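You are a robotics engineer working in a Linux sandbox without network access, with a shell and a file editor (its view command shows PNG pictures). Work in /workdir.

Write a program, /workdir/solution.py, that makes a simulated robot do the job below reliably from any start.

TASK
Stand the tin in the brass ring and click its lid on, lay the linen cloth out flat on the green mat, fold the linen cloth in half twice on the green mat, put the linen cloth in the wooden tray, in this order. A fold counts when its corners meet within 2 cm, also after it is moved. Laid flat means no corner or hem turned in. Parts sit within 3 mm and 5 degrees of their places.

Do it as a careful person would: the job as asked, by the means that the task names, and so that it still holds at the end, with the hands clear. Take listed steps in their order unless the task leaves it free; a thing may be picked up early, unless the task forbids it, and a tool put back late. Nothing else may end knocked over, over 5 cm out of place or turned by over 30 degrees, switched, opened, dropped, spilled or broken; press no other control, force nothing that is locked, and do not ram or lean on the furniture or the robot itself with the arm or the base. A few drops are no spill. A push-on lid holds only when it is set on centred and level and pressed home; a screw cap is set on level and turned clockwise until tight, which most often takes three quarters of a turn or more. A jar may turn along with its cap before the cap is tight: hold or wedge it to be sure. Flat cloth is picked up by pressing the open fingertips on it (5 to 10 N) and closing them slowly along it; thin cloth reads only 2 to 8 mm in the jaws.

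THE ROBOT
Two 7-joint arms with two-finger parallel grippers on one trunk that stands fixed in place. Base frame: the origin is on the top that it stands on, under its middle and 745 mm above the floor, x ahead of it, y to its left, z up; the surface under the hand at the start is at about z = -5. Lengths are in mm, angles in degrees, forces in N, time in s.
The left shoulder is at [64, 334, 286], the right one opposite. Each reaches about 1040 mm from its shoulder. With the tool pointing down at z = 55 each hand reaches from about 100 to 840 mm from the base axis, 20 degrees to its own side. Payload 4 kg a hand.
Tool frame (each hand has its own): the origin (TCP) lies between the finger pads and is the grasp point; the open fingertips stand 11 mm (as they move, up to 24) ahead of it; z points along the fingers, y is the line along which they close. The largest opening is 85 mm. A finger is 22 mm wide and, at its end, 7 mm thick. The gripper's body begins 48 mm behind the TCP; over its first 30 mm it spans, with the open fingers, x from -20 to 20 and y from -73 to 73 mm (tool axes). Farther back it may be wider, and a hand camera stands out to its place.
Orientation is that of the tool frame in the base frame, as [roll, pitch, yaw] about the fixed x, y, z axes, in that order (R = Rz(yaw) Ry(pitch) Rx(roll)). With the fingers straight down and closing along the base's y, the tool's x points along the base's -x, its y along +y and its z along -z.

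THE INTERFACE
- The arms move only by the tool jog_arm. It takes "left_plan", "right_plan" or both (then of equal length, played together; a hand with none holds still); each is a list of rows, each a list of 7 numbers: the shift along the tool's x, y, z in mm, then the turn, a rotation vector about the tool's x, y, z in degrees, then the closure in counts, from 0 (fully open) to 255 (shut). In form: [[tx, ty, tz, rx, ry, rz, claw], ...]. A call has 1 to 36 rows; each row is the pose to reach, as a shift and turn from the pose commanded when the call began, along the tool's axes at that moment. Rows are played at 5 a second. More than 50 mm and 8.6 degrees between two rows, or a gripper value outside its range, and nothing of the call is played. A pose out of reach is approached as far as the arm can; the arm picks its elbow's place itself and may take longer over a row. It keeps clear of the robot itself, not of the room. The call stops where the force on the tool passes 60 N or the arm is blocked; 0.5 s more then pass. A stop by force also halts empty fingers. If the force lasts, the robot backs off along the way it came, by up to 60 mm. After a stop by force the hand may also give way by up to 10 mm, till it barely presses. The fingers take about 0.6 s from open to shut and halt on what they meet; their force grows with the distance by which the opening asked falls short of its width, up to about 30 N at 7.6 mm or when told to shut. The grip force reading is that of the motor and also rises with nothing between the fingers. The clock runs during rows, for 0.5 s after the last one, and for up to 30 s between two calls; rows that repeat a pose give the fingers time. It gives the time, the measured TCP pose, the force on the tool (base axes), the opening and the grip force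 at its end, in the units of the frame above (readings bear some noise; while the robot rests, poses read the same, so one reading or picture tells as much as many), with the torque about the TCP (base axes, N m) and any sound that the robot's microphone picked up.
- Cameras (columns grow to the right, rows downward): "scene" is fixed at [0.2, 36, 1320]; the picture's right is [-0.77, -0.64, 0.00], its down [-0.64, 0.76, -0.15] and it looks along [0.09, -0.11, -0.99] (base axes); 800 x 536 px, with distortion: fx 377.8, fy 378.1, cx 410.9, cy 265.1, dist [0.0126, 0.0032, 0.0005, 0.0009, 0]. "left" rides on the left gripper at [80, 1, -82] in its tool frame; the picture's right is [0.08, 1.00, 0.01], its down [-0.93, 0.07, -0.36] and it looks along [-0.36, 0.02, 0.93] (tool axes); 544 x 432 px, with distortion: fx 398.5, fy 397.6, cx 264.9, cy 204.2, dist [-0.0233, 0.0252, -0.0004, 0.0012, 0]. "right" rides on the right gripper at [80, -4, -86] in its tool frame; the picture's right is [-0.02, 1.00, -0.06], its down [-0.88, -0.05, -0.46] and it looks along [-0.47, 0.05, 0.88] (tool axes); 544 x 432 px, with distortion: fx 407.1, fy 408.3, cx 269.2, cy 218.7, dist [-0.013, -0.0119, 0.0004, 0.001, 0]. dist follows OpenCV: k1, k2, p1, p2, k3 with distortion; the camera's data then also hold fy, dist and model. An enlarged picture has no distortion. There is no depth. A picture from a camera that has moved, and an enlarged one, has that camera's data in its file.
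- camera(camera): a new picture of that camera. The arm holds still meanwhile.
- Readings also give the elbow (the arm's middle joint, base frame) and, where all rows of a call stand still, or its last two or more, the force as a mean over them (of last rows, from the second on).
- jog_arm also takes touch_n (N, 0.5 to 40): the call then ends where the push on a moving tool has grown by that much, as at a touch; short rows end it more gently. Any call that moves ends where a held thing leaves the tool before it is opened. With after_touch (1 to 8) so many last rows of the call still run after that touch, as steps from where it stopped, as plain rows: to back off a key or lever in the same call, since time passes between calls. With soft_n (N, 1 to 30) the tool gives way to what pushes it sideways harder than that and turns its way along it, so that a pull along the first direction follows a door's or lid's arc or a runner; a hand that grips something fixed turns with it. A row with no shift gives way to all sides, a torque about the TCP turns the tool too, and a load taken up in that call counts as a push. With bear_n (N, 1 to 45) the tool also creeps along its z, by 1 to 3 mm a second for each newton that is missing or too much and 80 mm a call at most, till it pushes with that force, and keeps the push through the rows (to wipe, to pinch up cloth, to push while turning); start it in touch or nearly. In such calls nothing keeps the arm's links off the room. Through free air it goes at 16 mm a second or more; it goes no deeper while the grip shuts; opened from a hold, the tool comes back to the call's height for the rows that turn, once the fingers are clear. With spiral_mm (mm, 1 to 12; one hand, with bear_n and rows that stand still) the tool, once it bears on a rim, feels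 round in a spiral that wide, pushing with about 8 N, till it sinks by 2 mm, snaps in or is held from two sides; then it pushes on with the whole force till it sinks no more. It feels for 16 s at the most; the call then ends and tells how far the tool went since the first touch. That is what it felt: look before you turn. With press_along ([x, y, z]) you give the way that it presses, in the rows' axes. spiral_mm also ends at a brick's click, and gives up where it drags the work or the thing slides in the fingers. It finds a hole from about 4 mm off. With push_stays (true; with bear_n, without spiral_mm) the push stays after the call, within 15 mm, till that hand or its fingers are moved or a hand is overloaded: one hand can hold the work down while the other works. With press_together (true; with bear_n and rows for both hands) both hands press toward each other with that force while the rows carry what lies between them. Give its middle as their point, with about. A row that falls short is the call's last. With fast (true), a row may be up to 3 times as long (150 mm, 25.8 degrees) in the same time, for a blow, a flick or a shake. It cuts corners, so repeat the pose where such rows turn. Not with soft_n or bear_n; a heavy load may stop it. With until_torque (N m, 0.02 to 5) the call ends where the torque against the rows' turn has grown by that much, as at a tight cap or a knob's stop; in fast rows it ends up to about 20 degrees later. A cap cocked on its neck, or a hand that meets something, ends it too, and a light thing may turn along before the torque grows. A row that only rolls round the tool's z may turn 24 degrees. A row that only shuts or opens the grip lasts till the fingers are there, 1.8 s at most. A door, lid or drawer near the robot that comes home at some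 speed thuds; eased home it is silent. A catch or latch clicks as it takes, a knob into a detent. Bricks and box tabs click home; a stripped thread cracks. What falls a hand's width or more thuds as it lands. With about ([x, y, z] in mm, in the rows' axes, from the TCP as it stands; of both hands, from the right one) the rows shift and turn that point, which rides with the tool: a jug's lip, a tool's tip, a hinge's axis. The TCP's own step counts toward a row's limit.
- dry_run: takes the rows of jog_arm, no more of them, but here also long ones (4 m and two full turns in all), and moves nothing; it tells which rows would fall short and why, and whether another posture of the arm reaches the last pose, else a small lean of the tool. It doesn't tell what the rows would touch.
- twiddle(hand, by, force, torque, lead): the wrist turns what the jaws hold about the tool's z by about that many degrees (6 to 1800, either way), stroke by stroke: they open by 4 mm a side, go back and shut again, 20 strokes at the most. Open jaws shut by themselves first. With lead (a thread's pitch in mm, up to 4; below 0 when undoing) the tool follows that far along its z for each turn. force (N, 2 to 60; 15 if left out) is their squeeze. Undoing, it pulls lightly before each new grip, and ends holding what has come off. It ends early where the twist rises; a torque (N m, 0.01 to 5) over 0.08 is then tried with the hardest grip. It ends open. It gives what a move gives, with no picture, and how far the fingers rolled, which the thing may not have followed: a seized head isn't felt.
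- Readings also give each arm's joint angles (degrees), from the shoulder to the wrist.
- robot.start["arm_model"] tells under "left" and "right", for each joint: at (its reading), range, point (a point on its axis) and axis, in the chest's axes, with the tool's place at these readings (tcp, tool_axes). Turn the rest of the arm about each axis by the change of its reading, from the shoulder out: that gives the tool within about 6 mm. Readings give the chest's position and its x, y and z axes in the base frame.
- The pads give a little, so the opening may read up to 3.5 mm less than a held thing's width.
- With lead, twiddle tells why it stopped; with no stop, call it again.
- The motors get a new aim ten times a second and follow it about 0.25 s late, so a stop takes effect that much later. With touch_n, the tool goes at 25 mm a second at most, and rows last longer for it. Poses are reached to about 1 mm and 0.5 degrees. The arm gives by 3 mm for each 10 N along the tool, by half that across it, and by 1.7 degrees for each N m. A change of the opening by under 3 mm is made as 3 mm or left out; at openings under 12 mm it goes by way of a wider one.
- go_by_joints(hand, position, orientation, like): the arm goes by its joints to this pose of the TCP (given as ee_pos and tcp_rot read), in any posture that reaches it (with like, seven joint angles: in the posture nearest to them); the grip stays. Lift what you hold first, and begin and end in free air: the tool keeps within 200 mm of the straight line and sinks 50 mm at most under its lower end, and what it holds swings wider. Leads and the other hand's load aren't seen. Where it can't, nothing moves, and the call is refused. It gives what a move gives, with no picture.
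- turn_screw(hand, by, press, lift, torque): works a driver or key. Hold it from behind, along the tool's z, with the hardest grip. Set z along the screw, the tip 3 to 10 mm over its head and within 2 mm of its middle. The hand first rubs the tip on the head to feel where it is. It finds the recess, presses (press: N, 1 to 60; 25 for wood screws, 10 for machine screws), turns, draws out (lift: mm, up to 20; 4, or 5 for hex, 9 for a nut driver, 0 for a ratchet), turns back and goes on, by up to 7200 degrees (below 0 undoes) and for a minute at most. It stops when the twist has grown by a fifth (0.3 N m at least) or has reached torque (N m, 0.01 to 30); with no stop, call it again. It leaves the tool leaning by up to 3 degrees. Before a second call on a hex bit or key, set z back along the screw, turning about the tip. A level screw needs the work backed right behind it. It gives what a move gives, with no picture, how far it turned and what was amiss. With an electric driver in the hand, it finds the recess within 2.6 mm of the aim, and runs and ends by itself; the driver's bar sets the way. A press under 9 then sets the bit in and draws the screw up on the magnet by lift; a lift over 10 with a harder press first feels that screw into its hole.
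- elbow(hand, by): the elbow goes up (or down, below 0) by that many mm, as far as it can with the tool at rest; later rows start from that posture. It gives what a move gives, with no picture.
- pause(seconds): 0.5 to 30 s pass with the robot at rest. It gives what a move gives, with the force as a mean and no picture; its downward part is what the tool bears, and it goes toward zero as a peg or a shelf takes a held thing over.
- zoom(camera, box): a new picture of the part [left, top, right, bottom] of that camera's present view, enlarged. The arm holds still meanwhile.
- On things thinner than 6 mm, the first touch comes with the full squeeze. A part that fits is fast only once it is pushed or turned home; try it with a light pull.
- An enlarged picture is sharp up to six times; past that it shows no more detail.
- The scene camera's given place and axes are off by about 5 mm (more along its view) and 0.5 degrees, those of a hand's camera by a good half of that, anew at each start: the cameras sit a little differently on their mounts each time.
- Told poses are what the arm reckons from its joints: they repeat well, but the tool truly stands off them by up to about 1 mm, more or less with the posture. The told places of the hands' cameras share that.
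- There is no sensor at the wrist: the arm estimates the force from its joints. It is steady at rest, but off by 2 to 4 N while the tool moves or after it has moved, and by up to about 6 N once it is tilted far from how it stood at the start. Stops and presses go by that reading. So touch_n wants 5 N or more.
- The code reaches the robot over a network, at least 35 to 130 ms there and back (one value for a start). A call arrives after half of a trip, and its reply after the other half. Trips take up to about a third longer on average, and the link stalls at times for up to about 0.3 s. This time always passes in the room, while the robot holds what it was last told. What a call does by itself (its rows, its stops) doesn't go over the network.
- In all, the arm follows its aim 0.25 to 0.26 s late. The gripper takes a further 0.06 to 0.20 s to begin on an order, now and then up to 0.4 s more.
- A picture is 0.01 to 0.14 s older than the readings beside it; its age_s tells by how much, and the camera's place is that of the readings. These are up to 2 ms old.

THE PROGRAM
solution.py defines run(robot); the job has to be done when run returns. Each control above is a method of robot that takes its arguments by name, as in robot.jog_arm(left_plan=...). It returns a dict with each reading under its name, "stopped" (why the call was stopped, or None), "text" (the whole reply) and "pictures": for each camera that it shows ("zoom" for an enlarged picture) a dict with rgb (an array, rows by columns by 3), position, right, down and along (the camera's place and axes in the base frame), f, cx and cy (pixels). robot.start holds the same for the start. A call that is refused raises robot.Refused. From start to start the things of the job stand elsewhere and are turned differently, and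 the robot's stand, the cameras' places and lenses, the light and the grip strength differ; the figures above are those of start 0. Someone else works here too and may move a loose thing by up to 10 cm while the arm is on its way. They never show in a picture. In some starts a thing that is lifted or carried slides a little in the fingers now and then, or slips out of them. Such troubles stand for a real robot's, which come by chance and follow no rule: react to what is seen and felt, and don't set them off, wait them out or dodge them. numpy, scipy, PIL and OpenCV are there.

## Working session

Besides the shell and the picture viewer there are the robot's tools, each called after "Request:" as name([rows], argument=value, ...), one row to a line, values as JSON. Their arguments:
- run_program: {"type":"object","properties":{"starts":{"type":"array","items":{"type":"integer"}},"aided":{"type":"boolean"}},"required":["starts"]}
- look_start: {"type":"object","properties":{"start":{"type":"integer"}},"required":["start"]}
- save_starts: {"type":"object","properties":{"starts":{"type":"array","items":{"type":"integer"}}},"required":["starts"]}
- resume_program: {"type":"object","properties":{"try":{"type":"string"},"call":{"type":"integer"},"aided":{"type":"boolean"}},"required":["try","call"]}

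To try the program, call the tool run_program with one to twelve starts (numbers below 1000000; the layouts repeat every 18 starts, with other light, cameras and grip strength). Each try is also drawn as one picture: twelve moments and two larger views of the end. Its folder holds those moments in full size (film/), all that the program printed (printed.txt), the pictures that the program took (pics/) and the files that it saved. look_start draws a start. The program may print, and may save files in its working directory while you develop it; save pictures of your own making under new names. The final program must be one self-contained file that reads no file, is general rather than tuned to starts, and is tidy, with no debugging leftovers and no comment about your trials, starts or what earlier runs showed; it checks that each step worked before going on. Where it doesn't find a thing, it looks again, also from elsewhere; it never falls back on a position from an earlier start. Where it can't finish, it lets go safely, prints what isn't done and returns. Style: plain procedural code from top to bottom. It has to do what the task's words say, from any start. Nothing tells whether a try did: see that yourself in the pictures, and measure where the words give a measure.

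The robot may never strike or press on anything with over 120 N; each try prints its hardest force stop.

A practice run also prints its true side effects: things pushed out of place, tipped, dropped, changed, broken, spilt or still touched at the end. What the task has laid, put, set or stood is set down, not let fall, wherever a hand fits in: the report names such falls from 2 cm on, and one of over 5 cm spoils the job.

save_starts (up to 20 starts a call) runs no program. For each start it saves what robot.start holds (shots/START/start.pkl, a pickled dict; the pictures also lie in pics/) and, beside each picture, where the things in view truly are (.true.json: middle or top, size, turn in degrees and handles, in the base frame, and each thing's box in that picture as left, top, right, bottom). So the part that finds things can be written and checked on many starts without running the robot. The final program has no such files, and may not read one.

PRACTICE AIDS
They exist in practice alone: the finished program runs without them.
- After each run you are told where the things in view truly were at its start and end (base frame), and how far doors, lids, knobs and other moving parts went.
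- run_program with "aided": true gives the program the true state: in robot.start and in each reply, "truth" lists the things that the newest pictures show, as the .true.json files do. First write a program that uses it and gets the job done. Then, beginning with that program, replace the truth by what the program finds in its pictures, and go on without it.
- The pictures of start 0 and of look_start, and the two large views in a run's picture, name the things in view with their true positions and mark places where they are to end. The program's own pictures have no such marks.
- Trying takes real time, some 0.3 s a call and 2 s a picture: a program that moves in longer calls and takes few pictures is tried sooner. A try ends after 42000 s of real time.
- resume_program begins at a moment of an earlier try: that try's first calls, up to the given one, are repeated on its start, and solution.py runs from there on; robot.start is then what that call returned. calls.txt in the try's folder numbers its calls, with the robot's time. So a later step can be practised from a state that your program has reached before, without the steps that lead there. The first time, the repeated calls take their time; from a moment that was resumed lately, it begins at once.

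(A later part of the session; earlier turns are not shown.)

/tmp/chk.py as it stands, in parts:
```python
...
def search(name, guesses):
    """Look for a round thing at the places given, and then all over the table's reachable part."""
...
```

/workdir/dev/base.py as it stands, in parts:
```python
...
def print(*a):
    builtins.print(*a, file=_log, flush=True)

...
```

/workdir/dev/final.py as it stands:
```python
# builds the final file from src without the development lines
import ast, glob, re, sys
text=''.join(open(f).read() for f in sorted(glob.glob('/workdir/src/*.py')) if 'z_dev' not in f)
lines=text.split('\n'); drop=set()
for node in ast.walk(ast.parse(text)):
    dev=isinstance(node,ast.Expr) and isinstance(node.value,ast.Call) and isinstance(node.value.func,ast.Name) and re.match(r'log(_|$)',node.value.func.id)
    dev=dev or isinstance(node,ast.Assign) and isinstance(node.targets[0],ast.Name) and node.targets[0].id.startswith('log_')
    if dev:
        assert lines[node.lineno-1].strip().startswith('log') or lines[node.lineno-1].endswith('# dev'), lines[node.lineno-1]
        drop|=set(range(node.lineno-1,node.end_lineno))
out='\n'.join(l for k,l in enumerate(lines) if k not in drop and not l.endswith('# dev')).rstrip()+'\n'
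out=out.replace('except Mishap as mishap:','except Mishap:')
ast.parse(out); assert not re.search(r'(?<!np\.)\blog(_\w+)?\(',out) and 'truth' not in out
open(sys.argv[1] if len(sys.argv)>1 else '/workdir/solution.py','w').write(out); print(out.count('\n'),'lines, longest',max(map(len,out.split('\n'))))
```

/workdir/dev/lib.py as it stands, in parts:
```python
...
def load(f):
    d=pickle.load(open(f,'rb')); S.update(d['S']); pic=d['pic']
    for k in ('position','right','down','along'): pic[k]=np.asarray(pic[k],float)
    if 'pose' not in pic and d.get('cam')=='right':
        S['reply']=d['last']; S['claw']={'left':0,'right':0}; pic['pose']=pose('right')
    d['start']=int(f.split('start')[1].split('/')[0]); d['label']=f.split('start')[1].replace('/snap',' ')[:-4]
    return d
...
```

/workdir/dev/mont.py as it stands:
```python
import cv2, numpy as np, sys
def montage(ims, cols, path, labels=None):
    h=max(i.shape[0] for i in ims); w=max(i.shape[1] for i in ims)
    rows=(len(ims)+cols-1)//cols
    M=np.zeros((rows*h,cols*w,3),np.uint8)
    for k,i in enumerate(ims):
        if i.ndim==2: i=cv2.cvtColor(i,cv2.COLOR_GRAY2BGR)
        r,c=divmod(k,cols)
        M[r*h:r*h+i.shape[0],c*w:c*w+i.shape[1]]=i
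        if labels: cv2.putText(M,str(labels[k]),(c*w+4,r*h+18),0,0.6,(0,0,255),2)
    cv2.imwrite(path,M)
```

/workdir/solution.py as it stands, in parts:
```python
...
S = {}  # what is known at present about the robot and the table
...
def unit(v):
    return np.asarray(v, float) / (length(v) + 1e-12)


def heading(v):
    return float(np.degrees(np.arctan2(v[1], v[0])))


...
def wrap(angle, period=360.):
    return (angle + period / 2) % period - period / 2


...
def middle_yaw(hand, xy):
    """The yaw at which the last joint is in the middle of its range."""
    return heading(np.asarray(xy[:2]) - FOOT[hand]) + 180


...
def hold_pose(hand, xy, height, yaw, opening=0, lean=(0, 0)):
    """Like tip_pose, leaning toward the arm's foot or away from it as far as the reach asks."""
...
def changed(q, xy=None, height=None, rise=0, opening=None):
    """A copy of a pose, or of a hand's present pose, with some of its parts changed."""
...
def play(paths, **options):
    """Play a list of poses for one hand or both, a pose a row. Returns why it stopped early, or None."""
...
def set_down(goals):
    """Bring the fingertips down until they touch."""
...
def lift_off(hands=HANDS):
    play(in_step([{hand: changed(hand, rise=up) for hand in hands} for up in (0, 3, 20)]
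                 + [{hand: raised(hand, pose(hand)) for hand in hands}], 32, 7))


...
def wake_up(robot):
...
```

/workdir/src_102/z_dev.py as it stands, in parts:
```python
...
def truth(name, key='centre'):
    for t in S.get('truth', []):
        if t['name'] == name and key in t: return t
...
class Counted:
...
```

```bash
cd /workdir; diff -rq src src_102; cd dev; python3 final.py /tmp/chk.py; cmp /tmp/chk.py ../solution.py && echo same; ls ../runs | sed 's/_start.*//' | uniq -c | tail -28 | tr '\n' ' '; echo; grep -A26 '^FOLD1' ../runs/101_start250/log.txt | cut -c1-150 | grep -v '^  snap' | head -24; nproc
```

```text
1849 lines, longest 122
same
      1 075       1 076       1 077      12 078      12 079       1 080       1 081       1 082       1 083       1 084       1 085       1 086      12 087       1 088       1 089      12 090       1 091       1 092       1 093       1 094       1 095       1 096       1 097       1 098       1 099      12 100      12 101      12 102 
FOLD1
CLOTH 0.48 top 19 [[73, -294, 3], [63, -300, 2], [56, 29, -3], [56, 33, -2]]
   seen [292.0, 165.0, 306.0, 163.0] skew -6 2 wavy 5.1 blunt 3.4 hidden 167 [[59, -3], [70, -302], [-94, -308], [-106, -3]]
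NOTE excess [-3.0, -1.0] wavy 5 blunt 3 gap 12
overhangs {'left': np.float64(20.5), 'right': np.float64(18.0)} [21.5, 22.0] [19.5, 14.1]
tilts {'left': 66, 'right': 26} {'left': np.float64(14.0), 'right': np.float64(0.0)}
under l t 728.7 rt 895 call 309 [482.7, -40.1, 30.4, 134.5, -42.5, -51.3, 45.0] F [1.4, 1.3, 2.1] w 70.0 0.1 J [13, 77, -3, 61, -53, 87, 57]
under r t 728.7 rt 895 call 309 [560.4, -142.8, 5.4, 125.3, -21.4, -15.0, 146.9] F [0.9, 0.7, 0.0] w 37.3 0.1 J [24, 69, 2, 50, 4, 86, -79]
CLOTH 0.48 top 19 [[73, -293, 3], [63, -300, 2], [57, 29, 7], [58, 33, 9]]
CLOTH 0.48 top 19 [[73, -293, 3], [63, -300, 2], [56, 29, 7], [58, 33, 9]]
taken l t 733.8 rt 909 call 312 [497.7, -28.3, 2.4, 134.4, -42.5, -51.8, 255.0] F [0.5, 0.4, 5.1] w 2.3 28.0 J [11, 81, -3, 55, -52, 89, 57]
taken r t 733.8 rt 909 call 312 [548.3, -149.8, 18.9, 125.3, -21.0, -14.9, 255.0] F [1.8, 1.4, 2.9] w 3.6 9.5 J [24, 65, 2, 56, 4, 84, -79]
CLOTH 0.47 top 27 [[74, -293, 3], [63, -299, 2], [57, 29, 8], [59, 35, 11]]
CLOTH 0.47 top 27 [[74, -293, 3], [63, -299, 2], [57, 29, 8], [59, 35, 11]]
over l t 741.6 rt 938 call 315 [236.8, -198.2, 27.0, 123.0, 8.1, -11.7, 255.0] F [0.7, 0.1, 4.9] w 2.0 27.5 J [86, 46, 19, 99, -23, 24, 3]
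over r t 741.6 rt 938 call 315 [317.7, -296.5, 24.6, 122.9, -5.2, -3.7, 255.0] F [0.8, -0.1, 1.0] w 2.3 6.3 J [12, 33, 2, 136, 5, 18, -72]
CLOTH 0.26 top 32 [[73, -298, 5], [64, -303, 1], [69, -272, 28], [71, -273, 32]]
CLOTH 0.26 top 32 [[73, -298, 5], [64, -303, 2], [69, -272, 28], [71, -273, 32]]
FOLD2 {'left': 0, 'right': 6}
   refused left [450.0, 400.0, 230.0, 123.0, 0.0, 0.0, 0.0] it found no way there; nothing moved
CLOTH 0.26 top 23 [[74, -298, 5], [64, -303, 3], [74, -289, 9], [71, -301, 15]]
   seen [161.0, 167.0, 163.0, 168.0] skew -7 -2 wavy 3.1 blunt 5.0 hidden 0 [[73, -138], [74, -306], [-94, -303], [-95, -134]]
NOTE excess [1.0, 1.0, 2.0, 1.0] wavy 3 blunt 5 gap 18
NOTE stripes [15.0, 43.8, 74.0] [11.0, 12.0, 10.0]
2
```

```bash
cd /workdir; sed -n 1,287p src/a_core.py
```

```text
"""Stand the tin in the ring and click its lid on, spread the cloth, fold it twice and lay it in the tray.

A pose is an array [x, y, z, yaw, lean x, lean y, claw] in the base frame. The lean is the way and the
angle by which the fingers point off the vertical; the jaws close across the direction of the yaw.
On the table, `u` runs along the mat away from the tray and `v` across it toward its free front edge.
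"""
from contextlib import suppress
from itertools import permutations, product

import cv2
import numpy as np
from scipy import ndimage
from scipy.optimize import least_squares
from scipy.signal import find_peaks
from scipy.spatial.transform import Rotation

HANDS = ('left', 'right')
FOOT = {'left': np.array([60., 330.]), 'right': np.array([60., -330.])}
SHOULDER_Z, UPPER_ARM, FOREARM, WRIST_TO_TCP = 286., 421., 314.5, 309.5

S = {}  # what is known at present about the robot and the table


class GiveUp(Exception):
    """A step could not be brought to its end."""


class Mishap(GiveUp):
    """A move failed, or the cloth slipped or came to lie badly. The work on the cloth can begin again after that."""


# ---------------------------------------------------------------- geometry

def length(v):
    return float(np.linalg.norm(v))


def unit(v):
    return np.asarray(v, float) / (length(v) + 1e-12)


def heading(v):
    return float(np.degrees(np.arctan2(v[1], v[0])))


def way(angle):
    return np.stack([np.cos(np.radians(angle)), np.sin(np.radians(angle))], -1)


def wrap(angle, period=360.):
    return (angle + period / 2) % period - period / 2


def cross(a, b):
    return a[..., 0] * b[..., 1] - a[..., 1] * b[..., 0]


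def lifted(xy, z):
    xy = np.asarray(xy, float)
    return np.concatenate([xy, np.full(xy.shape[:-1] + (1,), z)], -1)


def spot(along, out):
    """The point that lies `along` the mat and `out` beyond its front edge."""
    return S['u'] * along + S['v'] * (S['front'] + out)


def tool_axes(q):
    turn = Rotation.from_rotvec([q[5], -q[4], 0], degrees=True) * Rotation.from_euler('z', q[3], degrees=True)
    return turn.as_matrix() @ np.diag([-1., 1., -1.])


def yaw_and_lean(axes):
    z = axes[:, 2]
    lean = unit(z[:2]) * np.degrees(np.arctan2(length(z[:2]), -z[2]))
    upright = Rotation.from_rotvec([lean[1], -lean[0], 0], degrees=True).as_matrix().T @ axes
    return heading(-upright[:, 0]), lean


def claw(opening):
    return float(np.clip((85 - opening) * 3, 0, 255))


def tip_ahead(opening):
    """How far the fingertips stand ahead of the TCP."""
    return float(np.interp(opening, [0, 20, 35, 50, 70, 85], [23.9, 23.7, 22.6, 20.6, 16.3, 11]))


def tip_pose(xy, height, yaw, opening, lean=(0, 0)):
    """The pose with the fingertips round xy and their lowest edge at this height over the mat."""
    q = np.array([0, 0, 0, yaw, *lean, claw(opening)], float)
    axes = tool_axes(q)
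    z = S['z0'] + height + 11 * abs(axes[2, 0]) + (opening / 2 + 7) * abs(axes[2, 1])
    q[:3] = lifted(xy, z) - axes[:, 2] * tip_ahead(opening)
    return q


def tip_place(q):
    return (q[:3] + tool_axes(q)[:, 2] * tip_ahead(85 - q[6] / 3))[:2]


def wrist(q):
    return q[:3] - WRIST_TO_TCP * tool_axes(q)[:, 2]


def middle_yaw(hand, xy):
    """The yaw at which the last joint is in the middle of its range."""
    return heading(np.asarray(xy[:2]) - FOOT[hand]) + 180


def posture(hand, q):
    """The joint angles for a pose with the elbow straight up, or None if it is out of reach."""
    w = wrist(q) - lifted(FOOT[hand], SHOULDER_Z)
    a, b, d = UPPER_ARM, FOREARM, length(w)
    if not a - b < d < a + b:
        return None
    elbow = 180 - np.degrees(np.arccos((a * a + b * b - d * d) / (2 * a * b)))
    shoulder = np.degrees(np.arctan2(length(w[:2]), w[2]) - np.arccos((a * a + d * d - b * b) / (2 * a * d)))
    forearm = Rotation.from_euler('ZY', [heading(w), shoulder + elbow], degrees=True)
    rest = forearm.inv() * Rotation.from_matrix(tool_axes(q) @ np.diag([-1, -1, 1]))
    j5, j6, j7 = rest.as_euler('ZYZ', degrees=True)
    side = -1 if hand == 'left' else 1
    return np.array([side * heading(w), shoulder, 0, elbow, -side * j5, j6, -side * j7])


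def in_reach(hand, q):
    j = posture(hand, q)
    return (j is not None and j[1] > -20 and 18 < j[3] < 142 and 8 < j[5] < 113 and abs(j[4]) < 150
            and abs(j[6]) < 168 and abs(q[3] - middle_yaw(hand, wrist(q))) < 185)


def hold_pose(hand, xy, height, yaw, opening=0, lean=(0, 0)):
    """Like tip_pose, leaning toward the arm's foot or away from it as far as the reach asks."""
    outward = unit(xy - FOOT[hand])
    for slant in sorted(range(-25, 41), key=abs):
        q = tip_pose(xy, height, yaw, opening, lean + outward * slant)
        joints = posture(hand, q)
        if joints is not None and 24 < joints[3] < 140 and joints[5] < 111:
            break
    return q


def raised(hand, q, height=115):
    """A pose within reach that has the fingertips straight above those of q."""
    return hold_pose(hand, tip_place(q), height, q[3], 85 - q[6] / 3, q[4:6])


# ---------------------------------------------------------------- moving the arms

def pose(hand):
    """The measured pose, with the yaw unwound by the last joint and the claw as last ordered."""
    reply = S['reply']
    place = np.array(reply[hand + '_ee_pos'], float)
    axes = Rotation.from_euler('xyz', reply[hand + '_tcp_rot'], degrees=True).as_matrix()
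    yaw, lean = yaw_and_lean(axes)
    joints = reply[hand + '_joint angles']
    wound = (joints[6] + wrap(joints[4]) * np.cos(np.radians(joints[5]))) * (1 if hand == 'left' else -1)
    guess = middle_yaw(hand, place - WRIST_TO_TCP * axes[:, 2]) - wound
    return np.array([*place, guess + wrap(yaw - guess), *lean, S['claw'][hand]])


def opening(hand):
    return S['reply'][hand + '_width']


def changed(q, xy=None, height=None, rise=0, opening=None):
    """A copy of a pose, or of a hand's present pose, with some of its parts changed."""
    q = pose(q) if isinstance(q, str) else q.copy()
    if xy is not None:
        q[:2] = xy
    if height is not None:
        q[2] = S['z0'] + height
    if opening is not None:
        q[6] = claw(opening)
    q[2] += rise
    return q


def play(paths, **options):
    """Play a list of poses for one hand or both, a pose a row. Returns why it stopped early, or None."""
    count = max(map(len, paths.values()))
    begin = {hand: changed(hand, rise=-S['pressed'][hand]) for hand in paths}
    for first in range(0, count, 36):
        plans = {}
        for hand, path in paths.items():
            part = [path[min(k, len(path) - 1)] for k in range(first, min(count, first + 36))]
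            back = tool_axes(begin[hand]).T
            plans[hand + '_plan'] = [
                np.r_[back @ (q - begin[hand])[:3],
                      Rotation.from_matrix(back @ tool_axes(q)).as_rotvec(degrees=True),
                      np.clip(q[6], 0, 255)].tolist() for q in part]
            begin[hand] = part[-1]
            S['claw'][hand] = part[-1][6]
        S['reply'] = S['robot'].jog_arm(**plans, **options)
        log_reply()
        stopped = S['reply']['stopped']
        S['heard'] += str(S['reply'].get('heard', ''))
        for hand in paths:
            short = pose(hand)[2] - begin[hand][2]
            S['pressed'][hand] = short if .4 < short < 15 and not stopped and 'bear_n' not in options else 0
        if stopped:
            return stopped
    return None


def in_step(targets, step, turn):
    """Rows through the way points, such that the hands pass their way points together."""
    now = {hand: changed(hand, rise=-S['pressed'][hand]) for hand in targets[0]}
    paths = {hand: [] for hand in now}
    for target in targets:
        shifts = {hand: target[hand] - now[hand] for hand in now}
        rows = max(max(length(d[:3]) / step, (abs(d[3]) + length(d[4:6])) / turn) for d in shifts.values())
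        rows = int(rows) + 1
        for hand in now:
            paths[hand] += [now[hand] + shifts[hand] * (k + 1) / rows for k in range(rows)]
        now = target
    return paths


def move(hand, *points, step=35, **options):
    return play(in_step([{hand: q} for q in points], step, 7), **options)


def carry(targets, step=30):
    """Move through way points ({hand: pose} each) with rounded corners and gentle starts and stops."""
    paths = in_step(targets, step, 7)
    for hand, path in paths.items():
        padded = np.array([changed(hand, rise=-S['pressed'][hand])] * 4 + path + [path[-1]] * 4)
        paths[hand] = [padded[k:k + 5].mean(0) for k in range(len(padded) - 4)]
    if play(paths):
        raise Mishap('a move with the cloth was stopped')


def rise(hand):
    for _ in range(2):
        if pose(hand)[2] < S['z0'] + 115:
            move(hand, raised(hand, pose(hand)))


def jump(hand, q):
    """Take an empty hand through free air to a pose, in the arm's standard posture."""
    joints = posture(hand, q)
    if joints is None:
        raise Mishap('a pose is out of the %s arm\'s reach' % hand)
    if abs(joints[4]) > 100:
        joints[4:] = wrap(joints[4] + 180), -joints[5], wrap(joints[6] + 180)
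    rise(hand)
    angles = Rotation.from_matrix(tool_axes(q)).as_euler('xyz', degrees=True)
    try:
        S['reply'] = S['robot'].go_by_joints(hand=hand, position=q[:3].tolist(), orientation=angles.tolist(),
                                             like=joints.tolist())
        S['pressed'][hand] = 0
        log_reply()
    except S['robot'].Refused:
        log('   refused', hand, q.round(), sys.exc_info()[1])
        move(hand, q)
    if abs(S['claw'][hand] - q[6]) > 1:
        play({hand: [np.r_[pose(hand)[:6], q[6]]]})


def touch_down(hand, q, beyond=8, force=5):
    """Go down onto the pose, and a little beyond it, until something is felt."""
    return move(hand, changed(q, rise=-beyond), step=2, touch_n=force) is not None


def feel(hand, goal):
    """Go toward the pose until something is felt twice at the same place. False if nothing is."""
    last = None
    for _ in range(8):
        if move(hand, goal, step=2, touch_n=5) is None:
            break
        q = pose(hand)
        log('felt', q[:3])
        if last is not None and length((q - last)[:3]) < 2:
            return True
        last = q
        move(hand, q + np.r_[unit((q - goal)[:3]) * 10, np.zeros(4)])
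    return False


def park(hand):
    xy = np.array([450., 400.]) if hand == 'left' else FOOT[hand] + way(heading(-S['u']) + 25) * 470
    middle = middle_yaw(hand, xy)
    if length(pose(hand)[:2] - xy) > 30:
        jump(hand, np.array([*xy, 230, np.clip(pose(hand)[3], middle - 90, middle + 90), 0, 0, 0]))
```

```bash
cd /workdir/dev; cat > t62.py <<'E'
import glob,re,numpy as np,sys
def attempts(runs):
  for r in runs:
    for f in sorted(glob.glob(f'/workdir/runs/{r}_start*/log.txt')):
        st=int(f.split('start')[1].split('/')[0]); L=open(f).read().split('\n'); cur=None; last=None; seen=None;true=None
        for l in L:
            if l.startswith('CLOTH'): last=(float(l.split()[1]),np.array(eval(l[l.index('[['):])))
            if l.startswith('   seen'): seen=l
            if l.startswith('   true'): true=l
            if l.startswith('  snap'): snap=int(l.split()[1])
            if l.startswith('FOLD1'):
                if cur: yield cur
                cur=dict(run=r,st=st,flat=last,seen=seen,true=true,stages=[],end='',snap=snap,stands=[])
            if cur and l.startswith('NOTE excess'):
                m=re.match(r'NOTE excess (\[.*\]) wavy (\S+) blunt (\S+) gap (\S+)',l)
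                cur['stages'].append(dict(ex=np.array(eval(m[1])),w=float(m[2]),b=float(m[3]),G=int(m[4]) if m[4]!='None' else -1,P=last[1],snap=snap))
            if cur and l.startswith('NOTE stands'): cur['stands'].append(float(l.split()[2]))
            if cur and l.startswith('TRAY'): cur['tray']=len(cur['stages'])
            if cur and l.startswith('MISHAP'): cur['end']=l[7:]; yield cur; cur=None
        if cur: yield cur
if __name__=='__main__':
  for a in attempts(sys.argv[1:]):
    if not a['stages']: continue
    s=a['stages']; P=s[0]['P']; o=np.argsort(P[:,1]); R,F=P[o[:2]],P[o[2:]]
    R=R[np.argsort(R[:,2])];F=F[np.argsort(F[:,2])]
    sides=np.array(eval(re.search(r'\[.*?\]',a['seen'])[0]))
    t=f"{a['st']:3d} {a['flat'][0]*100:3.0f} sl{338-sides.min():3.0f} R{(R[1]-R[0]).tolist()} F{(F[1]-F[0]).tolist()} G1={s[0]['G']}"
    if len(s)>1: t+=f" | {np.ptp(s[1]['P'],axis=0).tolist()} G2={s[1]['G']}"
    if 'tray' in a and len(s)>a['tray']: t+=f" | {np.ptp(s[-1]['P'],axis=0).tolist()} GT={s[-1]['G']}"
    print(t.replace(', ',' '),a['end'][-12:])
E
python3 t62.py 087 090 100 101
```

```text
198  96 sl  4 R[18 0 6] F[3 -2 19] G1=19  do not meet
198  96 sl  9 R[0 -4 4] F[19 0 15] G1=24 | [18 11 19] G2=25 | [7 13 13] GT=19 
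199  97 sl  6 R[3 2 11] F[-19 -2 1] G1=19 | [26 5 5] G2=27  do not meet
199  99 sl  4 R[4 6 0] F[-5 0 2] G1=7 | [6 6 16] G2=17 | [6 6 12] GT=14 
200  98 sl  5 R[2 6 0] F[3 0 7] G1=8 | [15 8 6] G2=17 | [10 10 2] GT=12 
201  98 sl  4 R[5 -1 6] F[9 -6 4] G1=12 | [7 9 6] G2=10 | [9 3 4] GT=9 
203  97 sl  6 R[1 -3 8] F[8 0 7] G1=10  do not meet
203  96 sl 14 R[-15 -11 2] F[5 4 8] G1=19  do not meet
203  97 sl 10 R[-24 4 15] F[7 4 7] G1=28  do not meet
204  99 sl  4 R[2 -2 2] F[9 0 1] G1=9 | [9 5 6] G2=9 | [14 6 6] GT=14  do not meet
204 100 sl  7 R[2 4 4] F[2 5 4] G1=6 | [14 9 7] G2=16  falls short
204 100 sl  2 R[0 -1 1] F[4 2 9] G1=10 
205  98 sl  6 R[0 0 1] F[7 -3 11] G1=13 | [6 2 4] G2=7 | [2 6 3] GT=7 
206 100 sl  2 R[-22 22 0] F[13 -2 15] G1=31 | [23 23 4] G2=32 | [26 18 5] GT=31 
207  97 sl 13 R[-17 2 0] F[14 7 3] G1=17 | [18 13 10] G2=20 | [14 14 10] GT=18 
208  99 sl  5 R[4 4 1] F[8 0 6] G1=10 | [16 7 11] G2=19 | [12 7 8] GT=16 
209  96 sl 11 R[-1 8 0] F[8 7 17] G1=20 | [8 19 19] G2=25 | [17 6 14] GT=22 
202  11 sl  7 R[9 3 6] F[5 9 1] G1=11 | [9 18 8] G2=19 | [17 8 7] GT=19  do not meet
202  12 sl  6 R[2 -2 1] F[5 1 3] G1=6 | [8 10 13] G2=15  do not meet
202  11 sl  5 R[4 1 5] F[5 -2 16] G1=17 | [7 6 14] G2=15 | [6 4 9] GT=11 
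210  10 sl  5 R[6 -6 9] F[-21 7 3] G1=22  do not meet
210  12 sl  8 R[12 9 5] F[5 3 17] G1=18 | [13 12 4] G2=15 | [13 8 4] GT=13 
211  11 sl  9 R[0 -3 1] F[8 -3 4] G1=9 | [8 7 5] G2=10  do not meet
212   9 sl  5 R[4 3 10] F[-8 4 0] G1=11 | [9 3 8] G2=9 | [5 8 8] GT=8 
213  10 sl  2 R[6 0 2] F[6 4 9] G1=12 | [12 10 7] G2=15 | [16 8 7] GT=18 
214  12 sl  8 R[1 -4 8] F[5 -3 6] G1=9  do not meet
214  11 sl 10 R[3 1 12] F[-4 -1 5] G1=12 | [4 2 13] G2=13 | [5 6 9] GT=9 
216  10 sl -1 R[-5 6 0] F[-24 5 0] G1=24 | [30 9 10] G2=30  falls short
216   9 sl  6 R[7 2 2] F[1 3 8] G1=9 | [16 6 10] G2=16 | [10 9 10] GT=14 
217  10 sl  5 R[3 2 0] F[34 8 2] G1=35 | [25 14 22] G2=34 | [14 18 22] GT=28 
218  10 sl  8 R[2 9 0] F[0 2 3] G1=9 | [11 8 10] G2=13  do not meet
218  10 sl  3 R[3 -4 1] F[24 4 7] G1=25 table's edge
218  10 sl  5 R[6 -3 1] F[2 3 14] G1=15 | [9 6 12] G2=14 | [30 34 33] GT=53  do not meet
219  12 sl  5 R[2 2 1] F[-2 0 14] G1=14 | [7 14 8] G2=17  do not meet
219  11 sl  8 R[3 3 0] F[-5 3 22] G1=23 | [4 18 12] G2=21  falls short
219  11 sl  5 R[29 9 14] F[33 0 3] G1=33 | [30 7 23] G2=33 nto the jaws
221  10 sl  2 R[2 -5 1] F[8 -1 7] G1=10 | [6 4 3] G2=7 | [7 5 3] GT=7 
222  97 sl  1 R[2 -5 9] F[4 -1 12] G1=13 | [17 8 10] G2=19  do not meet
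222  98 sl  3 R[4 2 10] F[5 -3 6] G1=11 | [6 8 11] G2=13 | [8 3 11] GT=13 
223  99 sl  6 R[-1 2 8] F[1 -2 6] G1=7 | [4 9 6] G2=11 | [6 3 4] GT=7 
224  95 sl 12 R[-14 -12 3] F[4 11 3] G1=18  do not meet
224  97 sl 12 R[-11 -12 5] F[-1 6 6] G1=16  do not meet
225  97 sl 11 R[11 11 8] F[3 0 7] G1=17 | [12 16 11] G2=17  do not meet
225  98 sl  5 R[-5 -1 7] F[2 6 7] G1=9  do not meet
225 100 sl  5 R[2 10 7] F[-25 5 3] G1=26 | [13 13 11] G2=16 | [13 13 9] GT=15 
226  99 sl 14 R[-3 12 10] F[1 1 0] G1=16  do not meet
227 100 sl  3 R[6 1 2] F[6 4 2] G1=7 | [10 10 3] G2=13 | [9 9 3] GT=11 
228  98 sl  9 R[2 4 0] F[6 -2 14] G1=15 | [7 12 25] G2=28 | [9 6 20] GT=22 
229  97 sl 10 R[4 6 0] F[3 9 12] G1=15 | [6 8 11] G2=14 | [7 8 12] GT=15 
230 100 sl  6 R[-2 3 2] F[8 -3 4] G1=9 | [12 9 6] G2=14 | [6 12 4] GT=14 
231  95 sl  9 R[7 -2 6] F[-7 2 8] G1=11  do not meet
231  95 sl  8 R[4 -1 3] F[6 -1 3] G1=7  do not meet
231  95 sl  8 R[-5 0 0] F[-14 0 2] G1=14 | [5 23 5] G2=23  do not meet
231  98 sl  5 R[-18 -3 3] F[1 3 2] G1=18  do not meet
231  98 sl  7 R[10 2 1] F[10 -6 4] G1=13 | [16 6 6] G2=17  do not meet
232  93 sl 10 R[8 9 7] F[13 -4 17] G1=21  do not meet
232  96 sl  7 R[0 -10 3] F[14 -11 3] G1=19 | [8 9 13] G2=17 | [10 7 8] GT=13 
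233  99 sl  5 R[8 7 0] F[-3 2 5] G1=10  do not meet
233 100 sl  4 R[6 1 0] F[2 6 4] G1=7 | [7 10 6] G2=12 | [7 3 8] GT=10 
234  99 sl  6 R[2 9 12] F[2 0 5] G1=15 | [6 7 4] G2=9 | [7 4 4] GT=8 
235 100 sl  5 R[6 3 0] F[3 6 4] G1=7 | [7 12 8] G2=12 | [11 4 6] GT=12 
236  99 sl  7 R[3 5 0] F[3 4 1] G1=6 | [3 12 13] G2=16 | [13 7 12] GT=16 
237  99 sl  2 R[3 2 2] F[6 4 4] G1=7 | [10 11 7] G2=13 | [18 3 4] GT=19 
238  97 sl  7 R[6 3 5] F[-2 -3 4] G1=9  do not meet
238  97 sl  9 R[9 5 1] F[3 8 9] G1=12 | [10 13 13] G2=19 | [12 8 11] GT=15 
239  96 sl 15 R[18 7 1] F[-4 4 1] G1=19 | [25 10 10] G2=26  do not meet
239  93 sl 11 R[4 -6 7] F[8 -12 10] G1=17 table's edge
239  95 sl  9 R[-1 5 5] F[2 0 5] G1=7 | [13 18 18] G2=27 th stands up
239  98 sl  6 R[19 6 3] F[-1 4 9] G1=20 | [13 24 11] G2=29  do not meet
239  98 sl  2 R[12 8 3] F[6 3 2] G1=14 | [11 11 6] G2=13  do not meet
242  99 sl  7 R[3 3 0] F[7 -1 2] G1=7 | [5 5 4] G2=6 | [5 4 4] GT=6 
243  98 sl  5 R[2 7 1] F[2 0 2] G1=7 | [3 5 3] G2=6 | [4 3 3] GT=5 
244  97 sl 11 R[1 6 6] F[-2 0 0] G1=9  do not meet
244  93 sl 15 R[8 12 0] F[9 0 2] G1=14 | [17 21 6] G2=25  do not meet
244  95 sl 16 R[4 3 2] F[2 -7 4] G1=8 | [10 16 10] G2=18  do not meet
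246  98 sl  0 R[3 8 2] F[4 3 1] G1=8 | [12 10 3] G2=12  do not meet
246 100 sl  0 R[4 4 1] F[2 3 8] G1=9 | [4 5 10] G2=11 | [5 6 4] GT=7  falls short
246  97 sl 13 R[1 16 1] F[-2 1 1] G1=16 | [11 21 9] G2=23 | [25 108 9] GT=110  do not meet
249  99 sl  8 R[6 1 3] F[7 -8 4] G1=12 | [11 4 12] G2=16 | [5 7 12] GT=14 
250  97 sl  8 R[10 6 1] F[0 4 1] G1=12 | [10 14 12] G2=18 | [10 6 13] GT=14 
```

```bash
cd /workdir; python3 - <<'E'
import sys,glob,os,cv2
sys.path.insert(0,'dev')
from mont import montage
ims=[];lab=[]
for s in (1000,1001,1004,1005,1006,1007,1008,1009,1010,1011):
    fs=sorted(glob.glob(f'runs/102_start{s}/pics/*_right.png'),key=lambda f:int(os.path.basename(f).split('_')[0]))
    for f in fs[-2:]: ims.append(cv2.resize(cv2.imread(f),(380,302),interpolation=cv2.INTER_AREA)); lab.append(s)
montage(ims,4,'out/m1.png',lab)
E
tail -12 runs/102_start1009/calls.txt | tr '\n' ';'
```

```text
529 1247.9 s jog_arm;530 1249.8 s jog_arm;531 1251.5 s jog_arm;532 1254.4 s go_by_joints;533 1255.8 s jog_arm;534 1262.4 s go_by_joints;535 1263.7 s jog_arm;536 1263.8 s camera;537 1268.1 s go_by_joints;538 1268.2 s camera;539 1269.1 s jog_arm;540 1273.4 s go_by_joints;
```

View /workdir/out/m1.png

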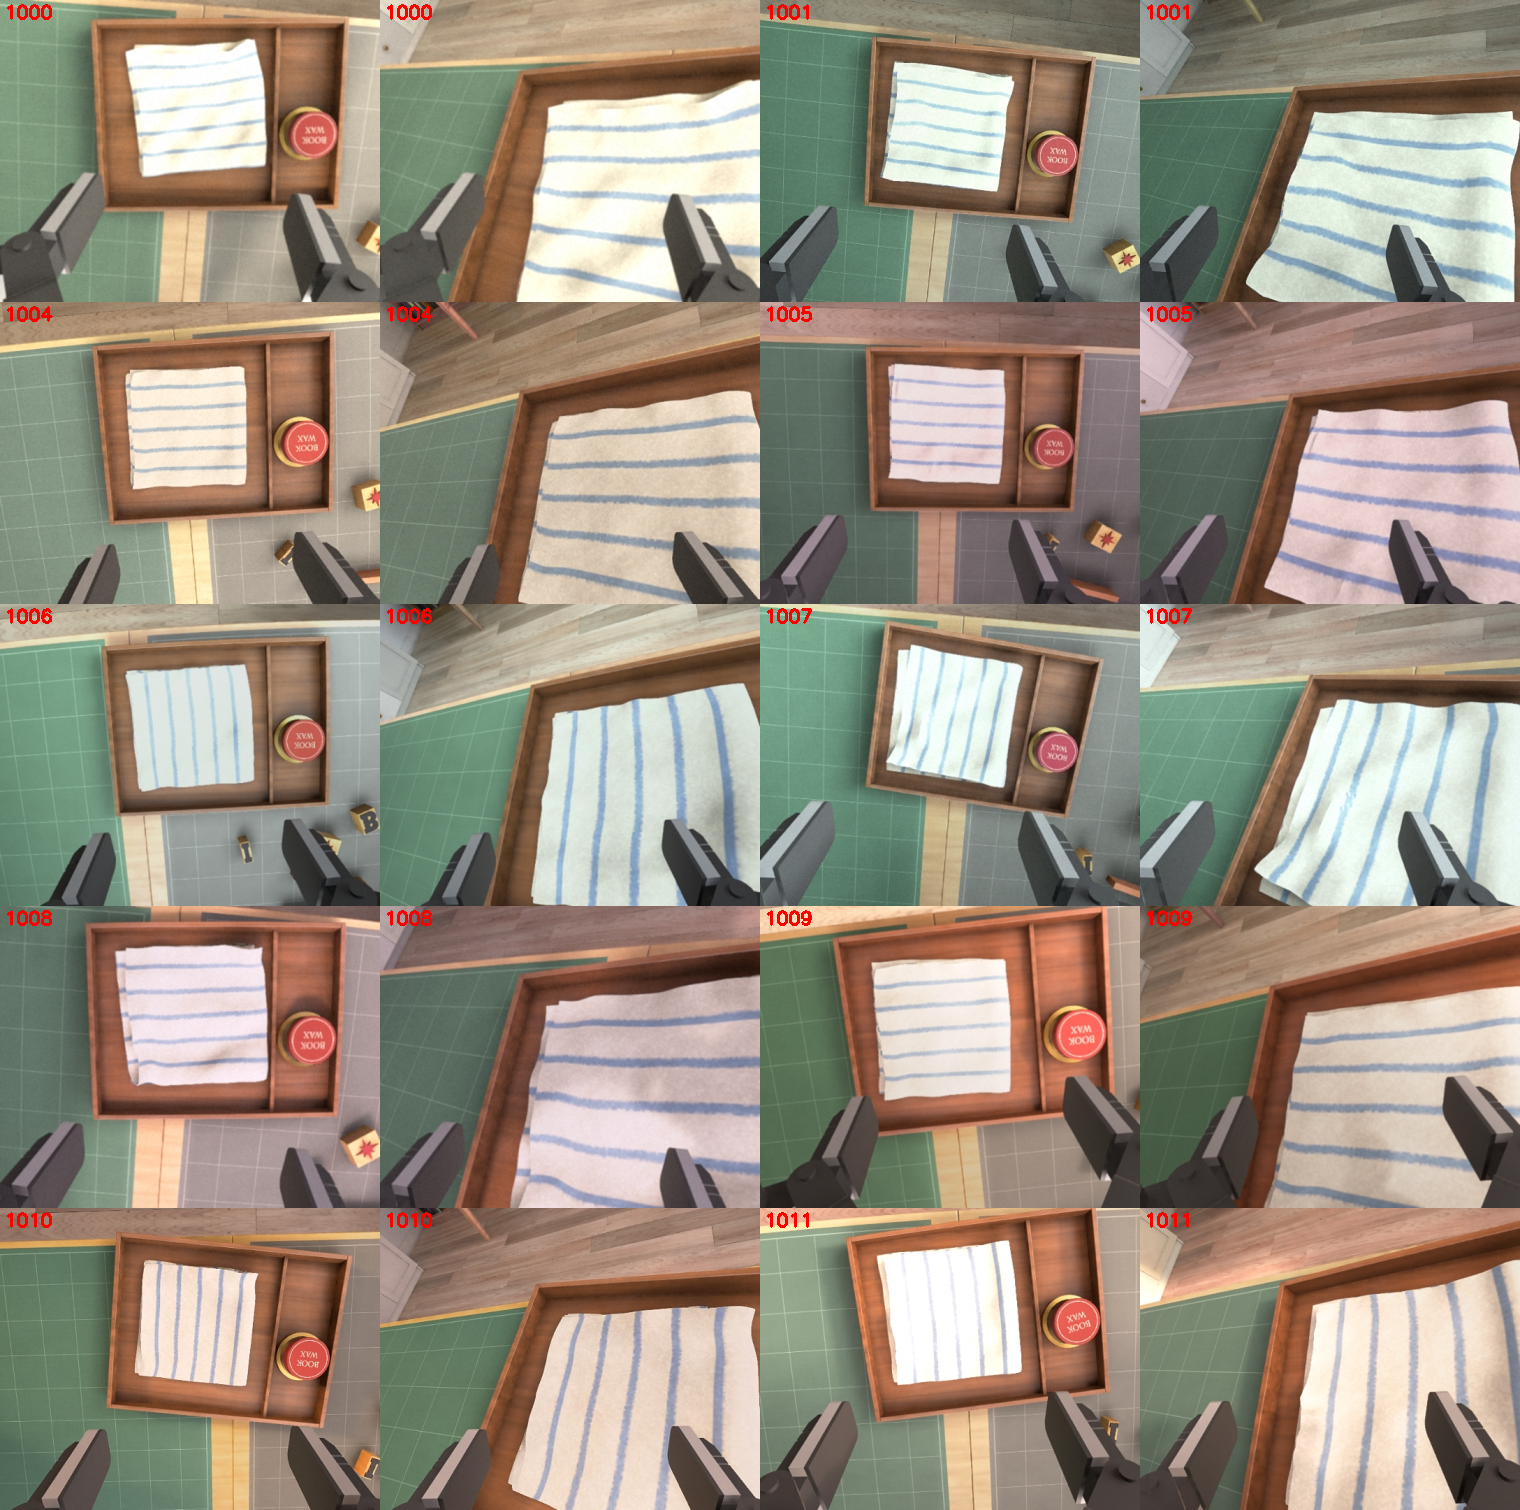

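```bash
cd /workdir; python3 - <<'E'
import sys,glob,os,cv2,json
sys.path.insert(0,'dev')
from mont import montage
ims=[];lab=[]
for s in (1002,1003,1000,1001):
    fs=sorted(glob.glob(f'runs/102_start{s}/pics/*_right.png'),key=lambda f:int(os.path.basename(f).split('_')[0]))
    for f in fs:
        n=int(os.path.basename(f).split('_')[0]); z=json.load(open(f[:-3]+'json'))['position'][2]
        if n>160 and z<520 and (s>1001 or n<int(os.path.basename(fs[-1]).split('_')[0])-90): ims.append(cv2.resize(cv2.imread(f),(270,214),interpolation=cv2.INTER_AREA)); lab.append(f'{s%100} {n} z{z:.0f}')
print(len(ims)); montage(ims,7,'out/m1.png',lab)
E
```

```text
38
```

View /workdir/out/m1.png

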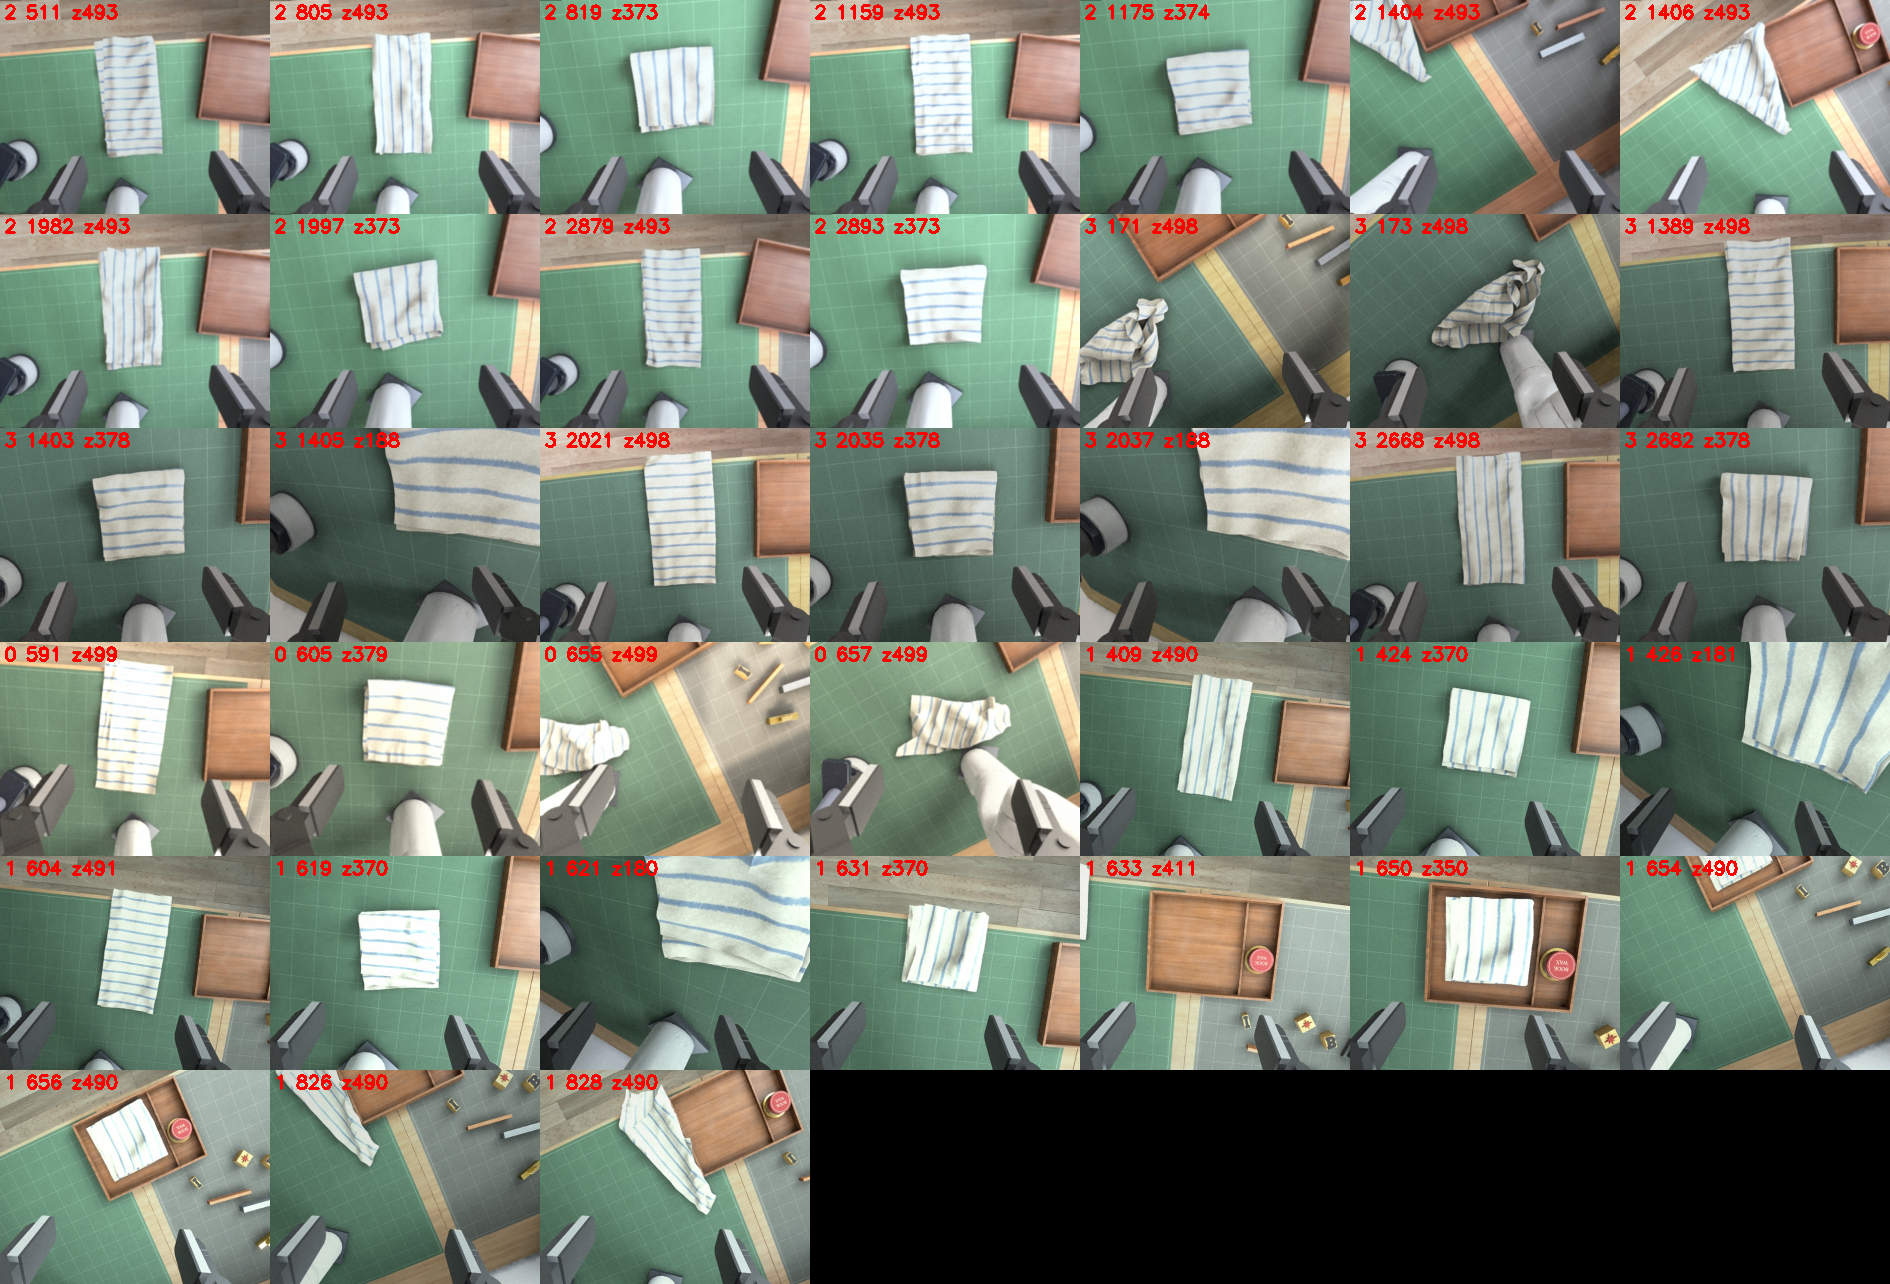

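```bash
cd /workdir; cp solution.py dev/solution_102.py; cat > dev/x90.py <<'E'
def run(robot):
    robot = Counted(robot); wake_up(robot)
    def see(tag):
        S['truth'] = robot.camera(camera='scene').get('truth', [])
        t = truth('linen cloth')
        if not t: S['truth'] = robot.camera(camera='right').get('truth', []); t = truth('linen cloth')
        P = np.array(t['own_corners']); D = np.linalg.norm(P[:, None] - P, axis=-1)
        print(tag, (P - S.get('P0', 0)).round().astype(int).tolist(), 'G %.1f' % D.max(), 'F', S['reply']['right_ft_force'][2])
        return P, t
    P, t = see('start'); S['z0'] = P[:, 2].min() - 1; S['P0'] = P[np.argmin(P[:, 2])]
    top = P[np.argmax(P[:, 2]), :2]; inward = unit(np.array(t['centre'][:2]) - top); print('inward', inward)
    see('start')
    yaw = middle_yaw('right', top); yaw += wrap(heading(inward) + 90 - yaw, 180)
    def pat(inset, press, wait=2):
        q = hold_pose('right', top + inward * inset, 3, yaw)
        set_down({'right': q}); play({'right': [changed('right', rise=-press)] * wait}); see('  down'); lift_off(['right']); robot.pause(seconds=2); see('pat %d %d' % (inset, press))
    pat(6, 0); pat(6, 8, 15); pat(22, 8, 15); pat(38, 8, 15); pat(6, 8, 36)
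    robot.camera(camera='right')
    robot.pause(seconds=30); see('later')
E
cat src/*.py dev/x90.py > solution.py
```

```text
(no output)
```

Request:
resume_program(try="102_start1009", call=536, aided=true)

```text
start 1009: the program ran to its end; ended at 1366 s after 46 calls; force stops 0; side effects: none; picture: runs/103_start1009/film.png
truly, at the start (base frame, mm): wooden tray middle [588.0, -295.0, 5.0], turned 134.0 degrees; wax tin middle [569.0, -322.0, 15.0], turned 134.0 degrees; tin lid middle [515.0, -250.0, 5.0], turned 134.0 degrees; linen cloth middle [436.0, -510.0, 15.0], its own corners [[452.0, -484.0, -7.0], [451.0, -386.0, -3.0], [346.0, -565.0, -7.0], [467.0, -601.0, 3.0]], 27% lying open; wooden tray top [559.0, -265.0, -1.0], turned 134.0 degrees; spring quoin middle [434.0, -676.0, 10.0], turned 157.0 degrees; metal furniture bar middle [499.0, -657.0, 3.0], turned 127.0 degrees; letter i block middle [555.0, -537.0, 4.0], turned 110.0 degrees; wooden reglet middle [590.0, -638.0, 3.0], turned 151.0 degrees; star block middle [653.0, -540.0, 3.0], turned 112.0 degrees
truly, at the end (base frame, mm): wooden tray middle [588.0, -295.0, 5.0], turned 134.0 degrees; wax tin middle [652.0, -392.0, 15.0], turned 133.0 degrees; tin lid middle [652.0, -392.0, 27.0], turned 133.0 degrees; linen cloth middle [562.0, -256.0, 3.0], its own corners [[573.0, -144.0, -1.0], [574.0, -143.0, 5.0], [565.0, -149.0, 4.0], [570.0, -156.0, 16.0]], 26% lying open; wooden tray top [560.0, -265.0, -1.0], turned 134.0 degrees; letter i block middle [555.0, -537.0, 4.0], turned 110.0 degrees; star block middle [653.0, -540.0, 3.0], turned 112.0 degrees
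start [[572, -145, -1], [571, -144, 5], [563, -150, 4], [568, -157, 17]] G 22.0 F -1.3
inward [-0.07974522 -0.99681528]
start [[0, 0, 0], [-1, 1, 6], [-9, -5, 5], [-4, -12, 18]] G 22.0 F -1.3
  down [[0, 0, 0], [0, 1, 1], [-8, -5, 2], [-4, -6, 2]] G 10.0 F 2.0
pat 6 0 [[-1, 0, 0], [-1, 1, 6], [-9, -5, 5], [-4, -12, 17]] G 21.0 F -0.1
  down [[1, 0, 0], [1, 1, 1], [-7, -4, 1], [-2, -6, 2]] G 9.4 F 13.7
pat 6 8 [[0, 0, 0], [0, 1, 6], [-8, -5, 5], [-4, -11, 17]] G 20.6 F 1.6
  down [[1, 0, 0], [1, 2, 2], [-7, -4, 2], [-3, -12, 14]] G 18.9 F 13.3
pat 22 8 [[0, 0, 0], [0, 1, 6], [-8, -4, 5], [-4, -11, 17]] G 20.6 F 1.3
  down [[1, 0, 0], [1, 1, 5], [-8, -5, 9], [-1, -15, 20]] G 25.1 F 13.5
pat 38 8 [[1, 1, 0], [1, 1, 6], [-8, -4, 5], [-3, -11, 17]] G 21.2 F -1.0
  down [[3, 1, 0], [3, 2, 1], [-5, -3, 1], [0, -5, 2]] G 9.4 F 12.5
pat 6 8 [[1, 1, 0], [2, 2, 6], [-7, -4, 5], [-2, -11, 17]] G 21.0 F 0.2
later [[1, 1, 0], [2, 2, 6], [-7, -4, 5], [-2, -11, 17]] G 21.0 F 0.2
```

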